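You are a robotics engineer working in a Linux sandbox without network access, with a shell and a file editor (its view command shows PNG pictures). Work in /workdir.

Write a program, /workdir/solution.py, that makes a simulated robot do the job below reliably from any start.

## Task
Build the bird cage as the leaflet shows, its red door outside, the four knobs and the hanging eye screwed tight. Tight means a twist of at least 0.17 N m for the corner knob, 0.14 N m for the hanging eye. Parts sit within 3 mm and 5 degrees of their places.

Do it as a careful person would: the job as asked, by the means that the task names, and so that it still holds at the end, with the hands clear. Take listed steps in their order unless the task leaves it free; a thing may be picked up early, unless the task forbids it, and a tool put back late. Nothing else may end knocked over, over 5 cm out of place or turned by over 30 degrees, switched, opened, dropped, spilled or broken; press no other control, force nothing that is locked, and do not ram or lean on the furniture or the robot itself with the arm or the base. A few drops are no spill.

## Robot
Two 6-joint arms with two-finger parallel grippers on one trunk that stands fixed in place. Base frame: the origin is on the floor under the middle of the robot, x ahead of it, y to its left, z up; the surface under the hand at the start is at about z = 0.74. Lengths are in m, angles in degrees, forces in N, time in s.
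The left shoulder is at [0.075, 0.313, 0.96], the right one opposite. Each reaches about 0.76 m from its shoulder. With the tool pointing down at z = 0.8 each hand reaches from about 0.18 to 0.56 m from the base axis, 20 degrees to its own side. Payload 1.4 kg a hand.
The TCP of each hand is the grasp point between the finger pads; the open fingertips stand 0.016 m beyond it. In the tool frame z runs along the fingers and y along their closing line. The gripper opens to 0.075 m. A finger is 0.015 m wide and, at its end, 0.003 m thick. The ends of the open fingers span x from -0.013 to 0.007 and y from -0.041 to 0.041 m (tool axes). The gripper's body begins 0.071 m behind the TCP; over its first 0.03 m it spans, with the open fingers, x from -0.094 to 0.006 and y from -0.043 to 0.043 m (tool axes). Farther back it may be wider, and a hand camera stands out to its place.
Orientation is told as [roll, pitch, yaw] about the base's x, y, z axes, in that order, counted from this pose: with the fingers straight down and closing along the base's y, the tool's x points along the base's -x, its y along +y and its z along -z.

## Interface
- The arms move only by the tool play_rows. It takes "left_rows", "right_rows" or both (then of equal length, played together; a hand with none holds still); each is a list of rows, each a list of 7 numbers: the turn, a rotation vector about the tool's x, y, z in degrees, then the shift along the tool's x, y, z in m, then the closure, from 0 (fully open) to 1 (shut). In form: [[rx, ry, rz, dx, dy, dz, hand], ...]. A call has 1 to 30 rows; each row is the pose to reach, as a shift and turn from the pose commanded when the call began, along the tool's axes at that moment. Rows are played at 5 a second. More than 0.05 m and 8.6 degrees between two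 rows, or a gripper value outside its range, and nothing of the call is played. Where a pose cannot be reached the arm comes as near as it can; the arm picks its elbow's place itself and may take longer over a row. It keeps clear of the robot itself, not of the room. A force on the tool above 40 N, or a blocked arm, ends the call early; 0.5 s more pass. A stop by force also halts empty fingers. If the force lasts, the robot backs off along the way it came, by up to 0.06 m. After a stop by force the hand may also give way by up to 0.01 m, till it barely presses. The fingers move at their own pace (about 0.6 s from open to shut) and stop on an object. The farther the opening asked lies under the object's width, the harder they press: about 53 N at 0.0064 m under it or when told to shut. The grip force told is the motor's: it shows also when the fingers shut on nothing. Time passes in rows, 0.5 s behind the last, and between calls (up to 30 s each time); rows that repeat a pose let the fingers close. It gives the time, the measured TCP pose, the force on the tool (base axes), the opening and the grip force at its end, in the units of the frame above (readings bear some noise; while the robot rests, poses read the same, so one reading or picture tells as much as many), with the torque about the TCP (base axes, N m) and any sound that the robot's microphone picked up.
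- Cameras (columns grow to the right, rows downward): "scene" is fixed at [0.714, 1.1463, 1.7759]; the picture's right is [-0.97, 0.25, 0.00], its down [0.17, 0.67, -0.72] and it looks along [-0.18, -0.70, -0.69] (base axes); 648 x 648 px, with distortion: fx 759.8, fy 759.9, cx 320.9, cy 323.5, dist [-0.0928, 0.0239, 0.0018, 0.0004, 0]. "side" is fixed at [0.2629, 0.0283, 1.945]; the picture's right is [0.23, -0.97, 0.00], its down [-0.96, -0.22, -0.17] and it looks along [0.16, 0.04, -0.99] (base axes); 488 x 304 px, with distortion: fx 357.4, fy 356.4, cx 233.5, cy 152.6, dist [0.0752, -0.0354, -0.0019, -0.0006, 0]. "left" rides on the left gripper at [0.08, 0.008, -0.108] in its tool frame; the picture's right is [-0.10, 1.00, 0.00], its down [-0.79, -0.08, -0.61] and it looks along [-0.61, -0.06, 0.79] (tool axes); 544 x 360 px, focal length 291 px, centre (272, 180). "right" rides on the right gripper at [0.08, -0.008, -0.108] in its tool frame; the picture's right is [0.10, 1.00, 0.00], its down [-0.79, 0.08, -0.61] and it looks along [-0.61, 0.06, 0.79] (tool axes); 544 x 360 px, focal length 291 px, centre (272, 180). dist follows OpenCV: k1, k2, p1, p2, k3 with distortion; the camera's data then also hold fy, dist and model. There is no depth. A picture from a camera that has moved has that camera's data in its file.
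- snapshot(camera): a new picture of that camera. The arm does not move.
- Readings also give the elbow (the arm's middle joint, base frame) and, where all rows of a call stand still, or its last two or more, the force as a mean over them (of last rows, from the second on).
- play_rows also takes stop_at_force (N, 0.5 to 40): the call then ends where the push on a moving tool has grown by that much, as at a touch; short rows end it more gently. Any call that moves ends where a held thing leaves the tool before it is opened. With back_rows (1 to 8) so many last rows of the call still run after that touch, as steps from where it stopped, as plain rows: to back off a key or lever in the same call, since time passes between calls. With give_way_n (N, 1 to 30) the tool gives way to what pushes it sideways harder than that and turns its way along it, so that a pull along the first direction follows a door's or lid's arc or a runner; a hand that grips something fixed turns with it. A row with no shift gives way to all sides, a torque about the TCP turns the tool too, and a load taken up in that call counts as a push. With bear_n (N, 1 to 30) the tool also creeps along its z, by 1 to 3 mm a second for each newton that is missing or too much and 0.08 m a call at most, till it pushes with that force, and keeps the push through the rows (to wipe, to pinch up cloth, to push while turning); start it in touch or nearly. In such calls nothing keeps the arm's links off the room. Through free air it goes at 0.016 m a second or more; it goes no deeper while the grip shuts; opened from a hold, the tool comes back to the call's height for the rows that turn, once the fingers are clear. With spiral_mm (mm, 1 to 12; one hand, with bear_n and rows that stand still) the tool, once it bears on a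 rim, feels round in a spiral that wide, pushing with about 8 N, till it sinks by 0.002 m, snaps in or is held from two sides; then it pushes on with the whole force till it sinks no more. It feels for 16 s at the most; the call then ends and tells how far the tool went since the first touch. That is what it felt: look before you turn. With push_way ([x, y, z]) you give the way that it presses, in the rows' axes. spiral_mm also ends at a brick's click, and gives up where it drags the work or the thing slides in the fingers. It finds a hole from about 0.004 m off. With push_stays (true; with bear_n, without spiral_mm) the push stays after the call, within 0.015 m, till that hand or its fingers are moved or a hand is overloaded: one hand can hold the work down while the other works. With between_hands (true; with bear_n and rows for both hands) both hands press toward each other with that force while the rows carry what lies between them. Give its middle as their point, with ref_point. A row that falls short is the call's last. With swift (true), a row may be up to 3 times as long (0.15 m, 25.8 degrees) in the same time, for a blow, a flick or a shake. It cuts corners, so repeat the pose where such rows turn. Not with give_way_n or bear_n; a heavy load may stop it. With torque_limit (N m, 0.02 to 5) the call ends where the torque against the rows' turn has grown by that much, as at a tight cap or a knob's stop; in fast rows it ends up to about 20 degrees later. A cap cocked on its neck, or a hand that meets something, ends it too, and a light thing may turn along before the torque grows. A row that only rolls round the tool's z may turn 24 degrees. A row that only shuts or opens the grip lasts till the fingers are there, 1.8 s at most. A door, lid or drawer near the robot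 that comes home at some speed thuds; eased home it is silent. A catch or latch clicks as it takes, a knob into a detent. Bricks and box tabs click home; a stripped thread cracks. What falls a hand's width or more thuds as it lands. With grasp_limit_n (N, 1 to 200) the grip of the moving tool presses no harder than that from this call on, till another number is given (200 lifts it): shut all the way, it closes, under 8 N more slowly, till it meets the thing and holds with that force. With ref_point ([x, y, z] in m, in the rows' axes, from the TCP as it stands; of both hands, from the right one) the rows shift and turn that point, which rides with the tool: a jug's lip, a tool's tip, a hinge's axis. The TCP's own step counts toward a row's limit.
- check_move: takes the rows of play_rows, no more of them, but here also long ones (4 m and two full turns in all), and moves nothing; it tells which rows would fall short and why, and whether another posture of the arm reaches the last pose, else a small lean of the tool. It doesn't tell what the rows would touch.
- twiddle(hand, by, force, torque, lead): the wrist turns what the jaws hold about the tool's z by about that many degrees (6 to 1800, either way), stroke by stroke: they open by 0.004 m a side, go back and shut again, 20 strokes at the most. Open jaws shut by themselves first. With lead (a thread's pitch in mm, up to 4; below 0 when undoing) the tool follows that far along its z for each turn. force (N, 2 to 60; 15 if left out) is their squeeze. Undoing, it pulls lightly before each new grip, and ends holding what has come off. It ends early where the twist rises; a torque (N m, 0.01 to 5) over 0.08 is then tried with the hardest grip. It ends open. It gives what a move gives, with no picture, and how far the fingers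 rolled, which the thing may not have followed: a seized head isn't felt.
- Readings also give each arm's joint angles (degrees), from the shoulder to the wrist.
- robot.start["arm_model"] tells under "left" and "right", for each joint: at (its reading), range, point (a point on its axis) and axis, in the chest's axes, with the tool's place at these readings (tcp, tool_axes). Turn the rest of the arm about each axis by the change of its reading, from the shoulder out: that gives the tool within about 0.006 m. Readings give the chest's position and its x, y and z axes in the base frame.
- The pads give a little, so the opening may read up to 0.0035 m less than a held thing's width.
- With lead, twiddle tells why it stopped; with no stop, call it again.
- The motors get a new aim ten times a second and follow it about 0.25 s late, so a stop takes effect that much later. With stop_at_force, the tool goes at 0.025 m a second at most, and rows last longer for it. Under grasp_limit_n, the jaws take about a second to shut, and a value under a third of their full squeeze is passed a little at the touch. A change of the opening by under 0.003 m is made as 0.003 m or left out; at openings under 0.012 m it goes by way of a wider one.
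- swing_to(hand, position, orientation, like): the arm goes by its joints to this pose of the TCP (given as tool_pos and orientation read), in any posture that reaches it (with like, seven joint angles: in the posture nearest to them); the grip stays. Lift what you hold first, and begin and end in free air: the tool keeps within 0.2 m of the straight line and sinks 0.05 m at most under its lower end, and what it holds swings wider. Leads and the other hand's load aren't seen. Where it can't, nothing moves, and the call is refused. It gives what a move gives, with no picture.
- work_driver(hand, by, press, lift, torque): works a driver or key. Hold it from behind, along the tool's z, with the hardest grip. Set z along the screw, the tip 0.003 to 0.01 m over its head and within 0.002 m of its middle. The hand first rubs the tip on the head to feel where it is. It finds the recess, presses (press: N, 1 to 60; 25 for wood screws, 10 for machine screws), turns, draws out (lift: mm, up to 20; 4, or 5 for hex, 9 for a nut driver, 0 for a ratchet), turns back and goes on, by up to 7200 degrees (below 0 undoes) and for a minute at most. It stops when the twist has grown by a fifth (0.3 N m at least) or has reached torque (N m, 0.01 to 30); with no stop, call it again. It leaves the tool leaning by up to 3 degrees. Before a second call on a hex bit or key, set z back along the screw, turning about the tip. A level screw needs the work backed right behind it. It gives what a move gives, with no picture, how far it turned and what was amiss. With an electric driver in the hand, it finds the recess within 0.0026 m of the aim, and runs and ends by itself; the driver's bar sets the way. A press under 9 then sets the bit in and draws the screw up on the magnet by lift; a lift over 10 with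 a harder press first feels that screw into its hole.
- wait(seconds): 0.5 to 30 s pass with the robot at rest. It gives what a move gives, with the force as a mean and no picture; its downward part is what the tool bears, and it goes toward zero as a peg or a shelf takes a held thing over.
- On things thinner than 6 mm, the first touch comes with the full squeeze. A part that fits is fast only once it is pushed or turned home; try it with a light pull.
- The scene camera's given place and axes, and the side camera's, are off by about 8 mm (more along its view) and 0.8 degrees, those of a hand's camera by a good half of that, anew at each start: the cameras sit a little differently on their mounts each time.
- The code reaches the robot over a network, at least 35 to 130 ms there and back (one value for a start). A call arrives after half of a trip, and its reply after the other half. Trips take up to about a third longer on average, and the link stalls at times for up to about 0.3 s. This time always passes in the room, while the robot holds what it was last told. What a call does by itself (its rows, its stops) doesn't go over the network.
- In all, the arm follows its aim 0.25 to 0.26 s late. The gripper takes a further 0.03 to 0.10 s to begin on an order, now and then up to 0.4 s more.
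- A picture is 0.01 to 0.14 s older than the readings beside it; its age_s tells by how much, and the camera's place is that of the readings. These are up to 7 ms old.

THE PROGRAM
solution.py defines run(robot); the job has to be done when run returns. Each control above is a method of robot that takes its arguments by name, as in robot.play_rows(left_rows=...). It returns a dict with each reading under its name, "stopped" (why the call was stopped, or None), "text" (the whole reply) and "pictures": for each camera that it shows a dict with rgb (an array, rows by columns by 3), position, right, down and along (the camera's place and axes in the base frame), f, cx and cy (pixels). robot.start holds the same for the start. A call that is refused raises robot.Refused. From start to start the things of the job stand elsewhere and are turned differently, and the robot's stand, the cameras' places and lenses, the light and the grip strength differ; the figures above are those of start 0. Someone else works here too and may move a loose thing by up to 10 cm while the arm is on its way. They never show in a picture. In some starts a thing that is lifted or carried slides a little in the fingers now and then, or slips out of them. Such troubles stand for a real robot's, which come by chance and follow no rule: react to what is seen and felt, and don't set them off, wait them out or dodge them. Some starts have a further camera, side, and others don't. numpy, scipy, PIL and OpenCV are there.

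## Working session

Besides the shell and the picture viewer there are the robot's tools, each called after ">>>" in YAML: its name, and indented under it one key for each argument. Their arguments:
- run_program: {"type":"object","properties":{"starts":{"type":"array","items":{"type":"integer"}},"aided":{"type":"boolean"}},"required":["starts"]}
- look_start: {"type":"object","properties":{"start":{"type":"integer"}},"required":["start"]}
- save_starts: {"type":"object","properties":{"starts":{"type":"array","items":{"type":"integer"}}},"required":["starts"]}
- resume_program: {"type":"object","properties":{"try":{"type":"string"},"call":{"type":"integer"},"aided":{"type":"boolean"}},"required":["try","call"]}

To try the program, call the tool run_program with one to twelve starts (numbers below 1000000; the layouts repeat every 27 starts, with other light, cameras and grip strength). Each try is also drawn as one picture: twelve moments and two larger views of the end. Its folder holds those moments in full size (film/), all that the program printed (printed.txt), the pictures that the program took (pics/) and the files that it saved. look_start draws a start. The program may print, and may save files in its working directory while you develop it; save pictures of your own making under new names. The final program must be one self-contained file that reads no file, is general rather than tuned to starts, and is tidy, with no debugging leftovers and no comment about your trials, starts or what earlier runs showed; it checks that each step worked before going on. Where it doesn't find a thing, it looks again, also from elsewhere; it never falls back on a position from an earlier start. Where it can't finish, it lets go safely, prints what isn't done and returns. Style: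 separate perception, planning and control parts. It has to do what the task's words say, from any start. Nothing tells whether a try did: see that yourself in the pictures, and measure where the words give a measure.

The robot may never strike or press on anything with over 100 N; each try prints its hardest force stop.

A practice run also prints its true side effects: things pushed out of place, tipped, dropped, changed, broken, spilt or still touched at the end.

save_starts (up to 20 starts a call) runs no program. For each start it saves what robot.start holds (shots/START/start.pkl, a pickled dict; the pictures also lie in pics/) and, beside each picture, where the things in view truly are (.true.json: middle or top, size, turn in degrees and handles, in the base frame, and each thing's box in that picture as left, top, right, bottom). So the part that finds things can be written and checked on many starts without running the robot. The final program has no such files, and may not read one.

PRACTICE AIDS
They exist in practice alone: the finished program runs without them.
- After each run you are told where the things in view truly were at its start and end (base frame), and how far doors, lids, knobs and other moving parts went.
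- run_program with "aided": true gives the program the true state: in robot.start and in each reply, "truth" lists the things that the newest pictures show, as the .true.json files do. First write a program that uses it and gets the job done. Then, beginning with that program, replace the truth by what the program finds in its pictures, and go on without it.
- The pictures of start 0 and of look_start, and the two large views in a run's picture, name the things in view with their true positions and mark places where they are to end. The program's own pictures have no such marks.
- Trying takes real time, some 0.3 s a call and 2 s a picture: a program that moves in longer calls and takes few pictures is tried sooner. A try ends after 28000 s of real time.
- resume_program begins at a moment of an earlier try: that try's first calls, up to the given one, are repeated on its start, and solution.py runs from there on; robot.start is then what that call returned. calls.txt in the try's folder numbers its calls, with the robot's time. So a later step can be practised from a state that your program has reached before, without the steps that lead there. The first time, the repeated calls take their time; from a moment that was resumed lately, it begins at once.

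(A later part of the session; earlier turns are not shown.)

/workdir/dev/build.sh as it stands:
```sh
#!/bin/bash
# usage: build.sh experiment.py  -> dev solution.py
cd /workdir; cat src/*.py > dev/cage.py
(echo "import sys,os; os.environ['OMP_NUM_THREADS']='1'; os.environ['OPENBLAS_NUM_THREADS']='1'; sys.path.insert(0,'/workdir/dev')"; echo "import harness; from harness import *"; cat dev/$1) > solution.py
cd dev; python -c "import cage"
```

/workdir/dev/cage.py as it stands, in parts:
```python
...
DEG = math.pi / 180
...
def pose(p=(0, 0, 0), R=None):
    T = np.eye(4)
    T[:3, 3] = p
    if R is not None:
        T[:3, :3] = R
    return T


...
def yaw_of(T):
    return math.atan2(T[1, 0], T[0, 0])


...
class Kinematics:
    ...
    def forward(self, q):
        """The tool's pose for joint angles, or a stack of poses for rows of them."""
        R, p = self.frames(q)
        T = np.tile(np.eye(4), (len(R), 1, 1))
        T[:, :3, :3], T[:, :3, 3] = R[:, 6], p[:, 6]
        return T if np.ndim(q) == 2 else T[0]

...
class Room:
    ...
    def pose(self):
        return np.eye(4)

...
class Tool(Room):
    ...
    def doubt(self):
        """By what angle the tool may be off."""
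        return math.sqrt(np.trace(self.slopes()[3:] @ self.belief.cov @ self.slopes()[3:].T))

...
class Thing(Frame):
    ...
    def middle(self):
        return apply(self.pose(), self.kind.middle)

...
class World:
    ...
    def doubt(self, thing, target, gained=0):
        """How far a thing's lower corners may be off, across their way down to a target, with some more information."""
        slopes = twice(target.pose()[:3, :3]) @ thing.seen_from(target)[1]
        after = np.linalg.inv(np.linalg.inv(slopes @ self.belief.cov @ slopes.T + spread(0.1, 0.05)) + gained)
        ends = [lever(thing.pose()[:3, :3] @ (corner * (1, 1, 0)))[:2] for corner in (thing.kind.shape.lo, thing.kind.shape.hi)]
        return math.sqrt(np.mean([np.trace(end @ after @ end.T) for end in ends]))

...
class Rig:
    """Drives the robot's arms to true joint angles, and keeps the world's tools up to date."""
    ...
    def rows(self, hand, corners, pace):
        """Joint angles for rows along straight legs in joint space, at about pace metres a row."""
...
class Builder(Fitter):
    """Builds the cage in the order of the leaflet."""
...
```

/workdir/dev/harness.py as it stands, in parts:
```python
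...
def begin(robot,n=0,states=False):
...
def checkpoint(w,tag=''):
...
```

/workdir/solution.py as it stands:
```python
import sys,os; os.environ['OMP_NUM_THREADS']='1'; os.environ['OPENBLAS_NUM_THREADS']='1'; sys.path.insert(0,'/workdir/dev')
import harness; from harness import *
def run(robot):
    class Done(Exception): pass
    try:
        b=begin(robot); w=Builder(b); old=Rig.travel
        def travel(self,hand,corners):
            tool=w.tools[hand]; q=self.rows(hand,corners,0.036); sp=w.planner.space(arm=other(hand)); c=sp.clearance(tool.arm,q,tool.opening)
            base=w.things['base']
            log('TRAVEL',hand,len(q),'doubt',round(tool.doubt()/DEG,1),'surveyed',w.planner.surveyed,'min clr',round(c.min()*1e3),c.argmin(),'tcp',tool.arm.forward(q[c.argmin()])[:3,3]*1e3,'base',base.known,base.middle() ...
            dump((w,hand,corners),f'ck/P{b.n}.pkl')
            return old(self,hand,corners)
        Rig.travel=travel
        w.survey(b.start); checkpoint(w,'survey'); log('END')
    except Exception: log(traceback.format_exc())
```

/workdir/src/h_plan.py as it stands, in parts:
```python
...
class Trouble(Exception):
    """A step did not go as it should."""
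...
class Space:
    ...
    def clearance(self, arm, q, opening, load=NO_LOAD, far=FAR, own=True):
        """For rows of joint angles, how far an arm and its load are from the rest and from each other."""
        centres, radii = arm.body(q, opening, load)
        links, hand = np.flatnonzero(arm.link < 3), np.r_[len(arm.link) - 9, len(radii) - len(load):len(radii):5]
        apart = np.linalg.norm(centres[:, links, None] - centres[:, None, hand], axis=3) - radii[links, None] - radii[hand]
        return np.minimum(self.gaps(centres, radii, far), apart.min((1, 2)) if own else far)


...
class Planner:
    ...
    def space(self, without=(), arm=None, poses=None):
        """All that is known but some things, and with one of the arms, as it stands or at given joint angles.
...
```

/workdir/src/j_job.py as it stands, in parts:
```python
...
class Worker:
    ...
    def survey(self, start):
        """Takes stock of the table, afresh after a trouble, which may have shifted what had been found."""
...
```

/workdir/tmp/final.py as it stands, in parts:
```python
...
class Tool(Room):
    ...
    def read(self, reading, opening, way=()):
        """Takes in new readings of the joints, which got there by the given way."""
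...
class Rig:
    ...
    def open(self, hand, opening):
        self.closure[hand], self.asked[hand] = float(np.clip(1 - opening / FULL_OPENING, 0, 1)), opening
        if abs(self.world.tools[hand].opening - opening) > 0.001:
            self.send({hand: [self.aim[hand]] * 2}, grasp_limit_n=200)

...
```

View /workdir/tmp/a.png

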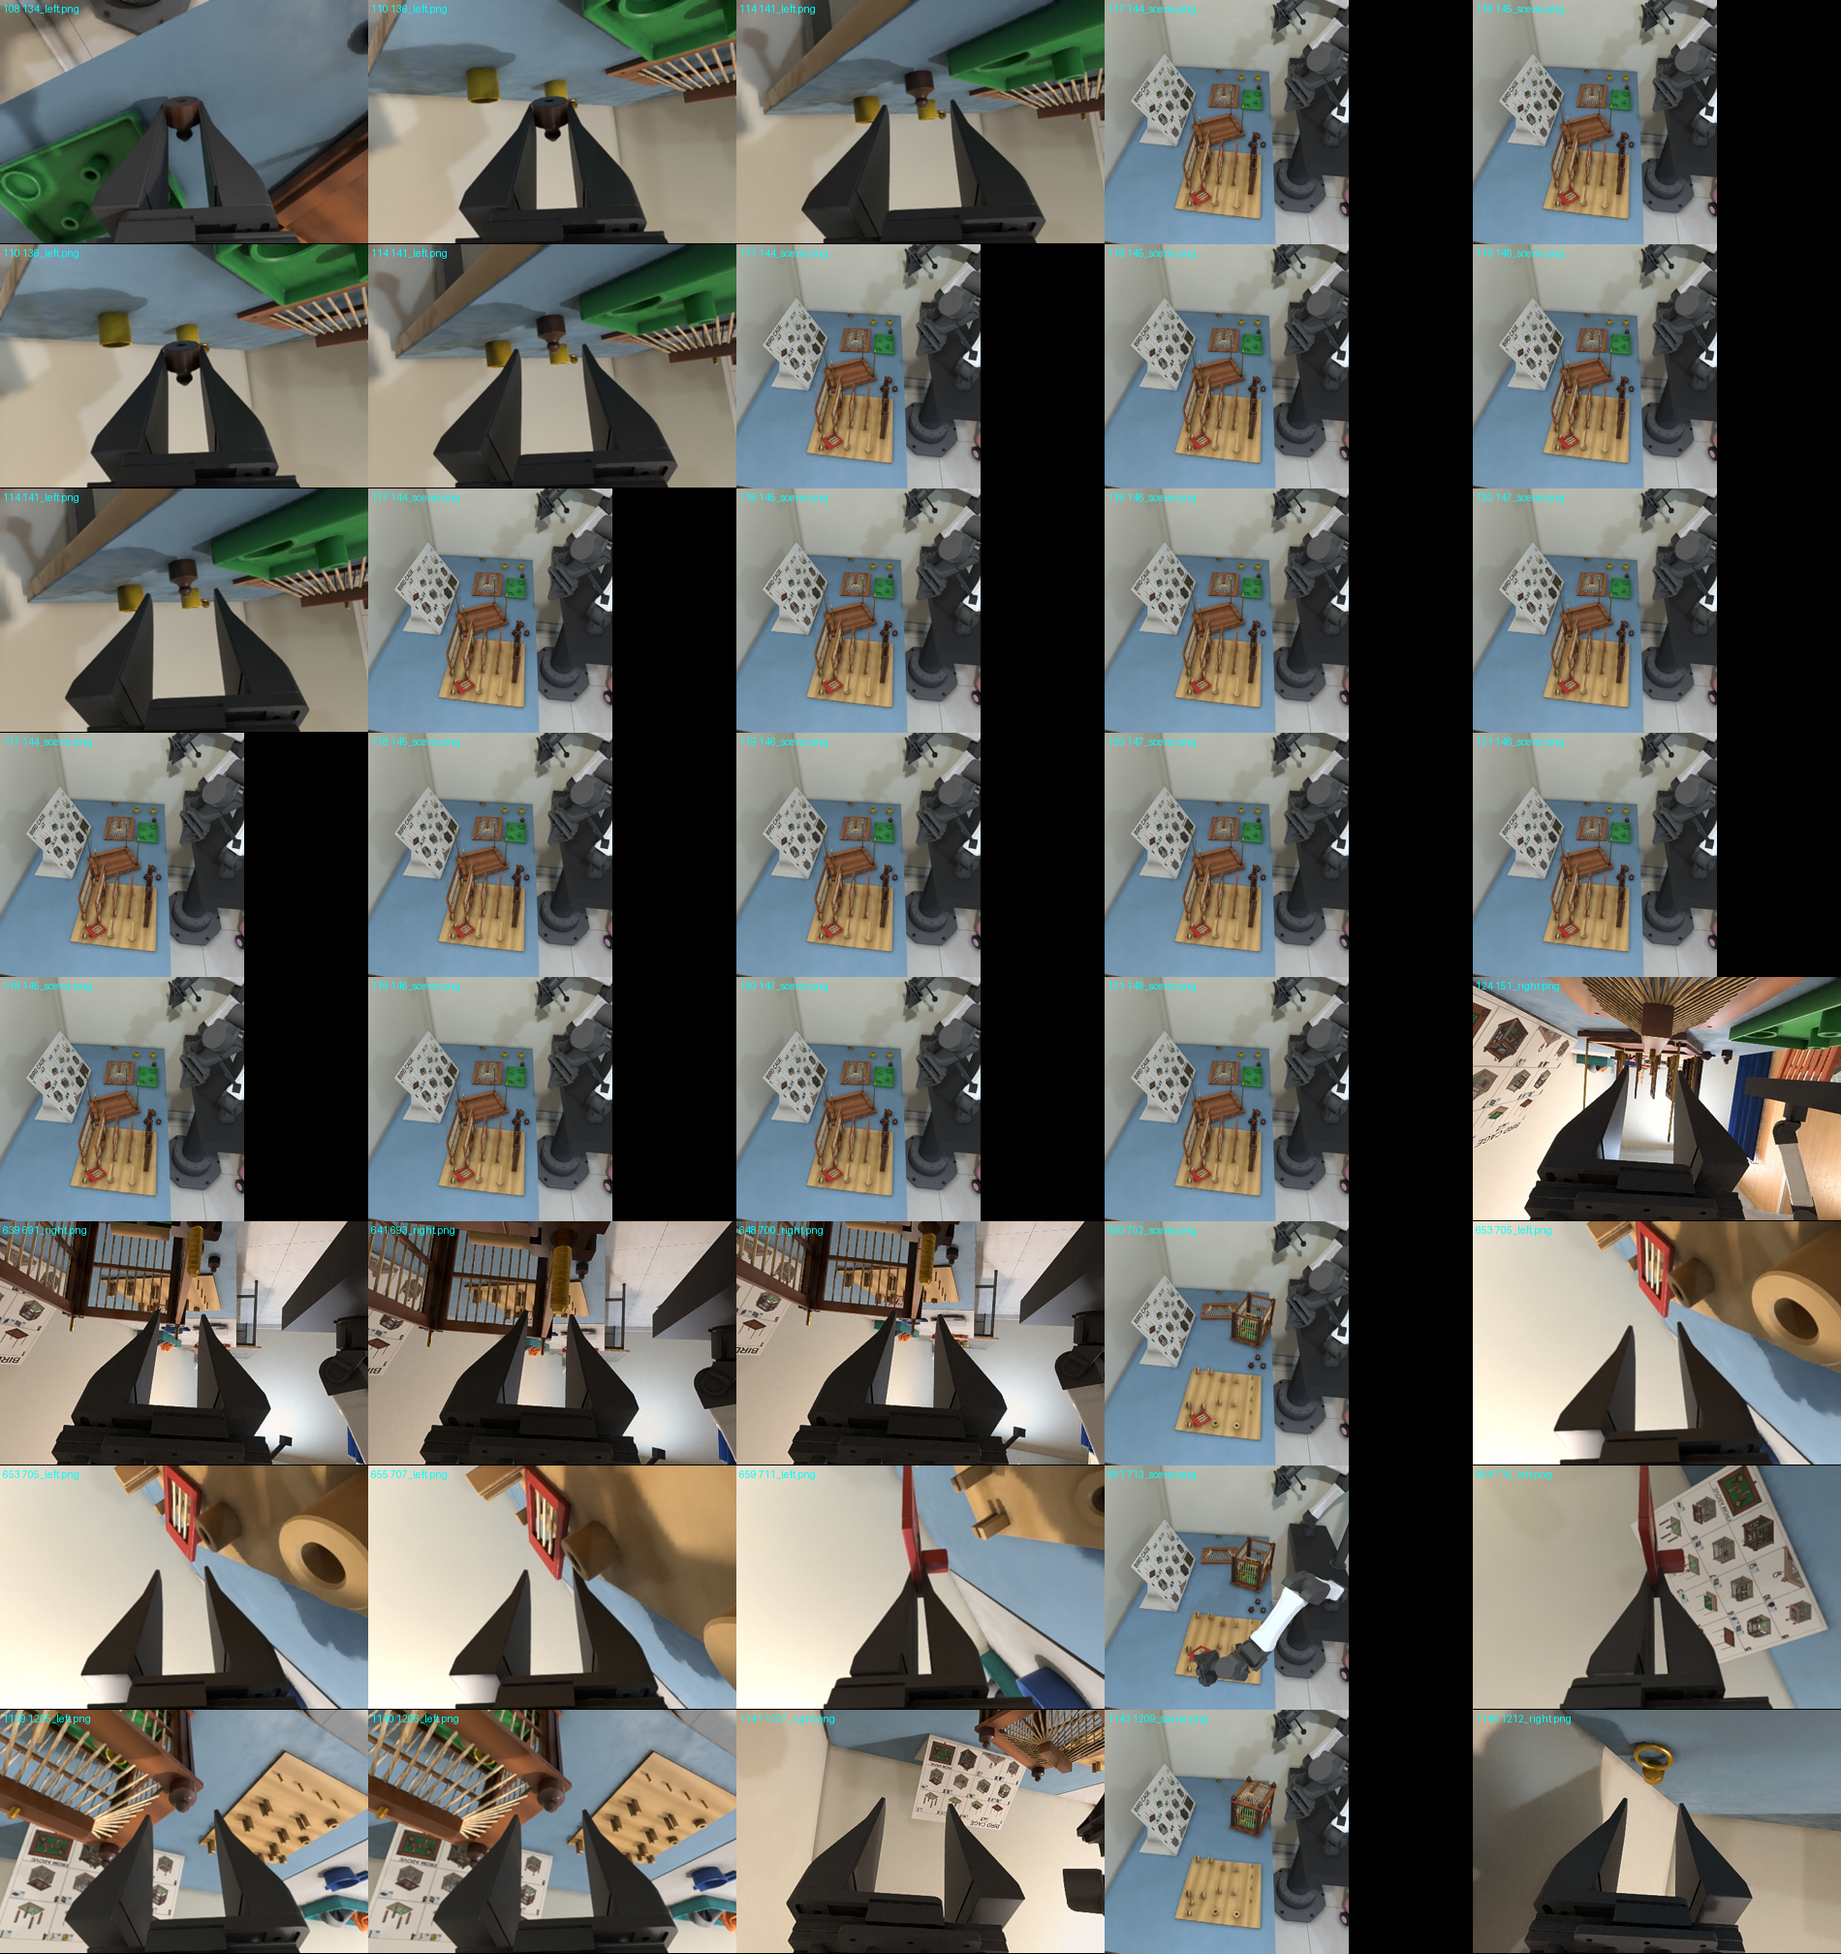

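```bash
cd /workdir/dev; cat > xs2.py <<'EOF'
def run(robot):
    try:
        b=begin(robot); w=Builder(b); old=Rig.travel; n=[0]; when=3 if 'side' in b.start['pictures'] else 6
        def travel(self,hand,corners):
            tool=w.tools[hand]; q=self.rows(hand,corners,0.036); sp=w.planner.space(); c=sp.clearance(tool.arm,q,tool.opening,far=.09,own=False)
            base=w.things['base']; n[0]+=1
            log('TRAVEL',hand,len(q),'doubt',round(tool.doubt()/DEG,1),'surveyed',w.planner.surveyed,'min clr',round(c.min()*1e3),c.argmin(),'tcp',tool.arm.forward(q[c.argmin()])[:3,3]*1e3,'base',base.known,base.middle()*1e3,round(yaw_of(base.pose())/DEG))
            old(self,hand,corners)
            if n[0]==when: raise Trouble('injected')
        Rig.travel=travel
        w.survey(b.start); checkpoint(w,'survey')
        for t in w.things.values(): log('THING',t.name,t.known,t.middle()*1e3,tru(w,t) if t.name in('base','tray','roof','door','long') else '')
        log('END')
    except Exception: log(traceback.format_exc())
EOF
./build.sh xs2.py
```

```text
(no output)
```

>>> run_program:
  starts: [298,297,302]
  aided: true

```text
start 298: the program ran to its end; ended at 206 s after 60 calls; force stops 0; side effects: none; picture: runs/056_start298/film.png
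truly, at the start (base frame, m): cage base middle [0.571, 0.163, 0.838], turned 8.0 degrees; cage floor insert middle [0.392, -0.126, 0.753], turned -89.0 degrees; short cage panel middle [0.45, 0.38, 0.823], turned -90.0 degrees; short cage panel middle [0.51, 0.38, 0.823], turned -90.0 degrees; doorway cage panel middle [0.565, 0.38, 0.823], turned -90.0 degrees; long cage panel middle [0.63, 0.38, 0.823], turned -90.0 degrees; cage door middle [0.338, 0.601, 0.745], turned -67.0 degrees; corner post middle [0.38, 0.465, 0.828], turned -90.0 degrees; corner post middle [0.38, 0.408, 0.828], turned -90.0 degrees; corner post middle [0.38, 0.351, 0.828], turned -90.0 degrees; corner post middle [0.38, 0.294, 0.828], turned -90.0 degrees; perch middle [0.43, 0.528, 0.787], turned -90.0 degrees; seed cup middle [0.424, -0.267, 0.755], turned 47.0 degrees; perch middle [0.51, 0.528, 0.787], turned -90.0 degrees; seed cup middle [0.572, -0.37, 0.755], turned -11.0 degrees; cage roof middle [0.579, -0.153, 0.771], turned -84.0 degrees
truly, at the end (base frame, m): cage base middle [0.571, 0.163, 0.838], turned 8.0 degrees; cage floor insert middle [0.392, -0.126, 0.753], turned -89.0 degrees; short cage panel middle [0.45, 0.38, 0.823], turned -90.0 degrees; short cage panel middle [0.51, 0.38, 0.823], turned -90.0 degrees; doorway cage panel middle [0.565, 0.38, 0.823], turned -90.0 degrees; long cage panel middle [0.63, 0.38, 0.823], turned -90.0 degrees; cage door middle [0.338, 0.601, 0.745], turned -67.0 degrees; corner post middle [0.38, 0.465, 0.828], turned -90.0 degrees; corner post middle [0.38, 0.408, 0.828], turned -90.0 degrees; corner post middle [0.38, 0.351, 0.828], turned -90.0 degrees; corner post middle [0.38, 0.294, 0.828], turned -90.0 degrees; perch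 middle [0.43, 0.528, 0.787], turned -90.0 degrees; seed cup middle [0.424, -0.267, 0.755], turned 47.0 degrees; perch middle [0.51, 0.528, 0.787], turned -90.0 degrees; seed cup middle [0.572, -0.37, 0.755], turned -11.0 degrees; cage roof middle [0.579, -0.153, 0.771], turned -84.0 degrees

start 297: the program ran to its end; ended at 231 s after 65 calls; force stops 0; side effects: none; picture: runs/056_start297/film.png
truly, at the start (base frame, m): cage base middle [0.56, 0.186, 0.838], turned 28.0 degrees; cage floor insert middle [0.395, -0.085, 0.753], turned -90.0 degrees; short cage panel middle [0.45, 0.43, 0.823], turned -90.0 degrees; short cage panel middle [0.51, 0.43, 0.823], turned -90.0 degrees; doorway cage panel middle [0.565, 0.43, 0.823], turned -90.0 degrees; long cage panel middle [0.63, 0.43, 0.823], turned -90.0 degrees; cage door middle [0.57, 0.566, 0.753], turned 143.0 degrees; corner post middle [0.38, 0.515, 0.828], turned -90.0 degrees; corner post middle [0.38, 0.458, 0.828], turned -90.0 degrees; corner post middle [0.38, 0.401, 0.828], turned -90.0 degrees; corner post middle [0.38, 0.344, 0.828], turned -90.0 degrees; perch middle [0.43, 0.578, 0.787], turned -90.0 degrees; seed cup middle [0.476, -0.306, 0.755], turned 52.0 degrees; perch middle [0.51, 0.578, 0.787], turned -90.0 degrees; seed cup middle [0.376, -0.309, 0.755], turned 93.0 degrees; cage roof middle [0.565, -0.113, 0.771], turned -87.0 degrees
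truly, at the end (base frame, m): cage base middle [0.56, 0.186, 0.838], turned 28.0 degrees; cage floor insert middle [0.395, -0.085, 0.753], turned -90.0 degrees; short cage panel middle [0.45, 0.43, 0.823], turned -90.0 degrees; short cage panel middle [0.51, 0.43, 0.823], turned -90.0 degrees; doorway cage panel middle [0.565, 0.43, 0.823], turned -90.0 degrees; long cage panel middle [0.63, 0.43, 0.823], turned -90.0 degrees; cage door middle [0.57, 0.566, 0.753], turned 143.0 degrees; corner post middle [0.38, 0.515, 0.828], turned -90.0 degrees; corner post middle [0.38, 0.458, 0.828], turned -90.0 degrees; corner post middle [0.38, 0.401, 0.828], turned -90.0 degrees; corner post middle [0.38, 0.344, 0.828], turned -90.0 degrees; perch middle [0.43, 0.578, 0.787], turned -90.0 degrees; seed cup middle [0.476, -0.306, 0.755], turned 52.0 degrees; perch middle [0.51, 0.578, 0.787], turned -90.0 degrees; seed cup middle [0.376, -0.309, 0.755], turned 93.0 degrees; cage roof middle [0.565, -0.113, 0.771], turned -87.0 degrees

start 302: the program ran to its end; ended at 190 s after 55 calls; force stops 0; side effects: none; picture: runs/056_start302/film.png
truly, at the start (base frame, m): cage base middle [0.491, 0.005, 0.838], turned 160.0 degrees; cage floor insert middle [0.329, -0.25, 0.753], turned -85.0 degrees; short cage panel middle [0.4, 0.28, 0.823], turned -90.0 degrees; short cage panel middle [0.46, 0.28, 0.823], turned -90.0 degrees; doorway cage panel middle [0.515, 0.28, 0.823], turned -90.0 degrees; long cage panel middle [0.58, 0.28, 0.823], turned -90.0 degrees; cage door middle [0.468, 0.509, 0.745], turned -137.0 degrees; corner post middle [0.33, 0.365, 0.828], turned -90.0 degrees; corner post middle [0.33, 0.308, 0.828], turned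 -90.0 degrees; corner post middle [0.33, 0.251, 0.828], turned -90.0 degrees; corner post middle [0.33, 0.194, 0.828], turned -90.0 degrees; perch middle [0.38, 0.428, 0.787], turned -90.0 degrees; seed cup middle [0.439, -0.23, 0.755], turned 13.0 degrees; perch middle [0.46, 0.428, 0.787], turned -90.0 degrees; seed cup middle [0.472, -0.399, 0.755], turned 9.0 degrees; cage roof middle [0.601, -0.254, 0.771], turned -95.0 degrees
truly, at the end (base frame, m): cage base middle [0.491, 0.005, 0.838], turned 160.0 degrees; cage floor insert middle [0.329, -0.25, 0.753], turned -85.0 degrees; short cage panel middle [0.4, 0.28, 0.823], turned -90.0 degrees; short cage panel middle [0.46, 0.28, 0.823], turned -90.0 degrees; doorway cage panel middle [0.515, 0.28, 0.823], turned -90.0 degrees; long cage panel middle [0.58, 0.28, 0.823], turned -90.0 degrees; cage door middle [0.468, 0.509, 0.745], turned -137.0 degrees; corner post middle [0.33, 0.365, 0.828], turned -90.0 degrees; corner post middle [0.33, 0.308, 0.828], turned -90.0 degrees; corner post middle [0.33, 0.251, 0.828], turned -90.0 degrees; corner post middle [0.33, 0.194, 0.828], turned -90.0 degrees; perch middle [0.38, 0.428, 0.787], turned -90.0 degrees; seed cup middle [0.439, -0.23, 0.755], turned 13.0 degrees; perch middle [0.46, 0.428, 0.787], turned -90.0 degrees; seed cup middle [0.472, -0.399, 0.755], turned 9.0 degrees; cage roof middle [0.606, -0.322, 0.771], turned -95.0 degrees
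```

```bash
cd /workdir/runs; for s in 298 297 302; do echo == $s; grep -E "TRAVEL.*doubt [1-9]|Trouble|Error|END|THING (base|tray|roof|door |knob|eye|rack)|found" 056_start$s/log.txt | cut -c1-170; done
```

```text
== 298
[2] TRAVEL left 14 doubt 4.9 surveyed False min clr 7 0 tcp [235.06 495.32 966.1 ] base False [ 0.  0. 98.] 0
[3] TRAVEL right 16 doubt 4.9 surveyed False min clr 42 0 tcp [ 262.11  -77.34 1001.26] base False [ 0.  0. 98.] 0
[6] TRAVEL left 34 doubt 4.9 surveyed True min clr 58 32 tcp [389.7  425.78 982.02] base True [572.91 159.84 838.01] 8
    if n[0]==when: raise Trouble('injected')
cage.Trouble: injected
[8] TRAVEL left 34 doubt 4.9 surveyed True min clr 60 0 tcp [389.08 425.49 984.4 ] base True [572.91 159.84 838.01] 8
[13] TRAVEL left 40 doubt 4.9 surveyed True min clr 62 38 tcp [477.72 407.41 979.94] base True [573.02 159.95 838.01] 8
[39] TRAVEL right 36 doubt 4.9 surveyed True min clr 55 34 tcp [ 555.37 -184.41  886.98] base True [572.31 160.   837.98] 8
[60] THING rack True [500.78 415.32 764.08] 
[60] THING base True [571.91 160.53 837.99] ERR [ 0.  0. -0.] tilt e0.0 t0 yaw e0.0 t0 true [ 0.  0. 98.]
[60] THING tray True [ 391.48 -129.62  752.99] ERR [-1.4 -1.2  0.2] tilt e0.1 t0 yaw e-6.9 t-7 true [-217.5 -261.3   13. ]
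[60] THING door True [338.05 598.31 744.47] ERR [-1.2 -0.3 -1. ] tilt e69.0 t69 yaw e16.4 t15 true [-169.8  466.2    5. ]
[60] THING roof True [ 578.94 -156.3   771.52] ERR [-0.8 -0.8  0.8] tilt e0.1 t0 yaw e-2.3 t-2 true [ -36.1 -314.    31. ]
[60] THING knob 1 True [650.71   9.27 752.  ] 
[60] THING knob 2 True [391.01  76.42 752.  ] 
[60] THING knob 3 True [382.47 176.08 752.  ] 
[60] THING knob 4 True [342.42  29.27 752.  ] 
[60] THING eye True [ 396.14 -364.65  747.04] 
[60] END
== 297
[2] TRAVEL left 14 doubt 4.9 surveyed False min clr 10 0 tcp [232.21 490.43 969.19] base False [ 0.  0. 98.] 0
[3] TRAVEL right 17 doubt 4.9 surveyed False min clr 53 0 tcp [ 263.91  -69.94 1012.36] base False [ 0.  0. 98.] 0
[6] TRAVEL left 45 doubt 4.9 surveyed True min clr 45 43 tcp [353.76  28.07 891.92] base True [561.52 174.64 838.01] 28
    if n[0]==when: raise Trouble('injected')
cage.Trouble: injected
[8] TRAVEL left 44 doubt 4.9 surveyed True min clr 47 0 tcp [354.97  31.56 891.51] base True [561.52 174.64 838.01] 28
[13] TRAVEL left 37 doubt 4.9 surveyed True min clr 47 35 tcp [363.95 -76.26 936.15] base True [561.57 174.54 838.  ] 28
[43] TRAVEL right 35 doubt 4.9 surveyed True min clr 68 33 tcp [ 455.64 -148.83  895.08] base True [561.06 177.   837.99] 28
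[65] THING rack True [501.29 460.46 764.03] 
[65] THING base True [560.72 178.37 837.96] ERR [0. 0. 0.] tilt e0.0 t0 yaw e0.0 t0 true [ 0.  0. 98.]
[65] THING tray True [395.18 -92.27 753.06] ERR [-1.   1.6  0.3] tilt e0.1 t0 yaw e-28.4 t-28 true [-272.9 -161.8   13. ]
[65] THING door True [572.24 557.88 752.47] ERR [ 2.6 -2.1 -1. ] tilt e69.1 t69 yaw e24.4 t25 true [187.2 330.8  13. ]
[65] THING roof True [ 564.59 -120.7   771.47] ERR [-2.2  1.   0.9] tilt e0.1 t0 yaw e-25.1 t-25 true [-136.  -266.3   31. ]
[65] THING knob 1 True [386.78 251.88 752.  ] 
[65] THING knob 2 True [328.09 180.99 752.  ] 
[65] THING knob 3 True [377.36  99.14 752.  ] 
[65] THING knob 4 True [353.28  38.62 752.  ] 
[65] THING eye True [ 639.33 -404.74  747.04] 
[65] END
== 302
[2] TRAVEL left 22 doubt 4.9 surveyed False min clr 37 0 tcp [303.29 136.38 996.15] base False [ 0.  0. 98.] 0
[3] TRAVEL right 15 doubt 4.9 surveyed False min clr 12 0 tcp [ 301.33 -144.53  971.83] base False [ 0.  0. 98.] 0
[6] TRAVEL left 29 doubt 4.9 surveyed True min clr 74 0 tcp [ 290.37  389.74 1109.55] base True [489.12  -2.37 838.  ] -21
    if n[0]==when: raise Trouble('injected')
cage.Trouble: injected
[7] TRAVEL left 29 doubt 4.9 surveyed True min clr 74 27 tcp [ 290.  390. 1110.] base True [489.12  -2.37 838.  ] -21
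[11] TRAVEL left 41 doubt 4.9 surveyed True min clr 71 39 tcp [426.67 344.87 982.01] base True [489.45  -2.1  838.  ] -21
[32] TRAVEL right 33 doubt 4.9 surveyed True min clr 69 0 tcp [ 289.07 -269.97 1108.76] base True [488.87  -0.23 837.99] -21
[55] THING rack True [448.62 314.22 764.12] 
[55] THING base True [489.37   0.91 837.99] ERR [ 0.  0. -0.] tilt e0.0 t0 yaw e0.0 t-0 true [ 0.  0. 98.]
[55] THING tray True [ 324.88 -254.64  752.95] ERR [ 0.9 -2.  -0.3] tilt e0.1 t0 yaw e25.2 t25 true [ -65. -295.   13.]
[55] THING door True [467.38 505.44 744.47] ERR [-3.8 -1.1 -0.4] tilt e69.1 t69 yaw e-26.1 t-27 true [-194.   465.7    5. ]
[55] THING roof True [ 599.32 -258.57  771.54] ERR [-25.7  63.7   0.6] tilt e0.1 t0 yaw e15.8 t15 true [ 219.9 -267.9   31. ]
[55] THING knob 1 True [273.06 129.09 752.  ] 
[55] THING knob 2 True [ 467.31 -307.5   752.  ] 
[55] THING knob 3 True [279.55 -24.95 752.  ] 
[55] THING knob 4 True [291.26  69.39 752.  ] 
[55] THING eye True [ 631.36 -481.77  747.04] 
[55] END
```

```bash
cd /workdir/dev; python final.py; cd /workdir; wc solution.py; grep -nE "log\(|checkpoint|# dev|__import__|truth|open\(" solution.py | head -20; python -c "import ast;ast.parse(open('/workdir/solution.py').read());print('ok')"; diff <(cat tmp/solution_054.py) solution.py | head -150
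```

```text
UNDEFINED k in top
UNDEFINED j in top
UNDEFINED z in top
UNDEFINED across in top
UNDEFINED cost in top
UNDEFINED width in top
UNDEFINED x in top
UNDEFINED yaw in top
UNUSED VAR row in agreement
3299 lines; longest 144
  3299  22480 185670 solution.py
435:    logs = np.log(rgb + 12.0)
1487:        self.gain = np.array([np.float16(np.log((likeness(tones, material) + 0.4) / (expected + 0.4))) for material in range(len(TONES))])
2278:        return np.maximum(-np.log(odds).astype(float) / 3 + 1, 0)
2519:    def open(self, hand, opening):
2732:        self.rig.open(hand, max(tool.opening, self.rig.asked[hand]))
2789:        self.rig.open(hand, opening)
2811:            self.rig.open(hand, grasp.opening)
2839:        self.rig.open(hand, opening)
3205:                self.rig.open(hand, grasp.opening)
ok
1781c1781
<     """The solids, and the balls of an arm, that something has to keep clear of."""
---
>     """The solids, each with a berth round it, and the balls of an arm, that something has to keep clear of."""
1783c1783
<     def __init__(self, placed, centres=np.zeros((0, 3)), radii=np.zeros(0)):
---
>     def __init__(self, placed, centres=np.zeros((0, 3)), radii=np.zeros(0), berths=0.0):
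1784a1785
>         self.berths, self.into = np.zeros(len(placed)) + berths, [inv(T) for _, T in placed]
1786c1787
<         self.lo, self.hi, self.into = corners.min(1), corners.max(1), [inv(T) for _, T in placed]
---
>         self.lo, self.hi = corners.min(1) - self.berths[:, None], corners.max(1) + self.berths[:, None]
1796c1797,1798
<                 least[near] = np.minimum(least[near], self.placed[i][0].distance(apply(self.into[i], points[near])) - radii[near])
---
>                 distances = self.placed[i][0].distance(apply(self.into[i], points[near])) - self.berths[i]
>                 least[near] = np.minimum(least[near], distances - radii[near])
1822c1824,1826
<         """All that is known but some things, and with one of the arms, as it stands or at given joint angles."""
---
>         """All that is known but some things, and with one of the arms, as it stands or at given joint angles.
> 
>         The other arm is to give the things a wide berth as long as no picture has shown how it is off."""
1825a1830
>         count = len(placed)
1836c1841,1842
<         return Space(placed, centres.reshape(-1, 3), np.tile(radii, len(centres)))
---
>         berth = 0.035 if self.world.tools[other(arm)].doubt() > 3 * DEG else 0.0
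>         return Space(placed, centres.reshape(-1, 3), np.tile(radii, len(centres)), berth * (np.arange(len(placed)) < count))
2637c2643
<         """Finds the furniture and the parts, and learns on them how the arms and the cameras are off."""
---
>         """Takes stock of the table, afresh after a trouble, which may have shifted what had been found."""
2640a2647,2657
>         for _ in range(3):
>             try:
>                 return self.take_stock()
>             except FAULTS:
>                 self.recover()
>                 for thing in self.things.values():
>                     self.world.lose(thing)
>         self.take_stock()
> 
>     def take_stock(self):
>         """Finds the furniture and the parts, and learns on them how the arms and the cameras are off."""
```

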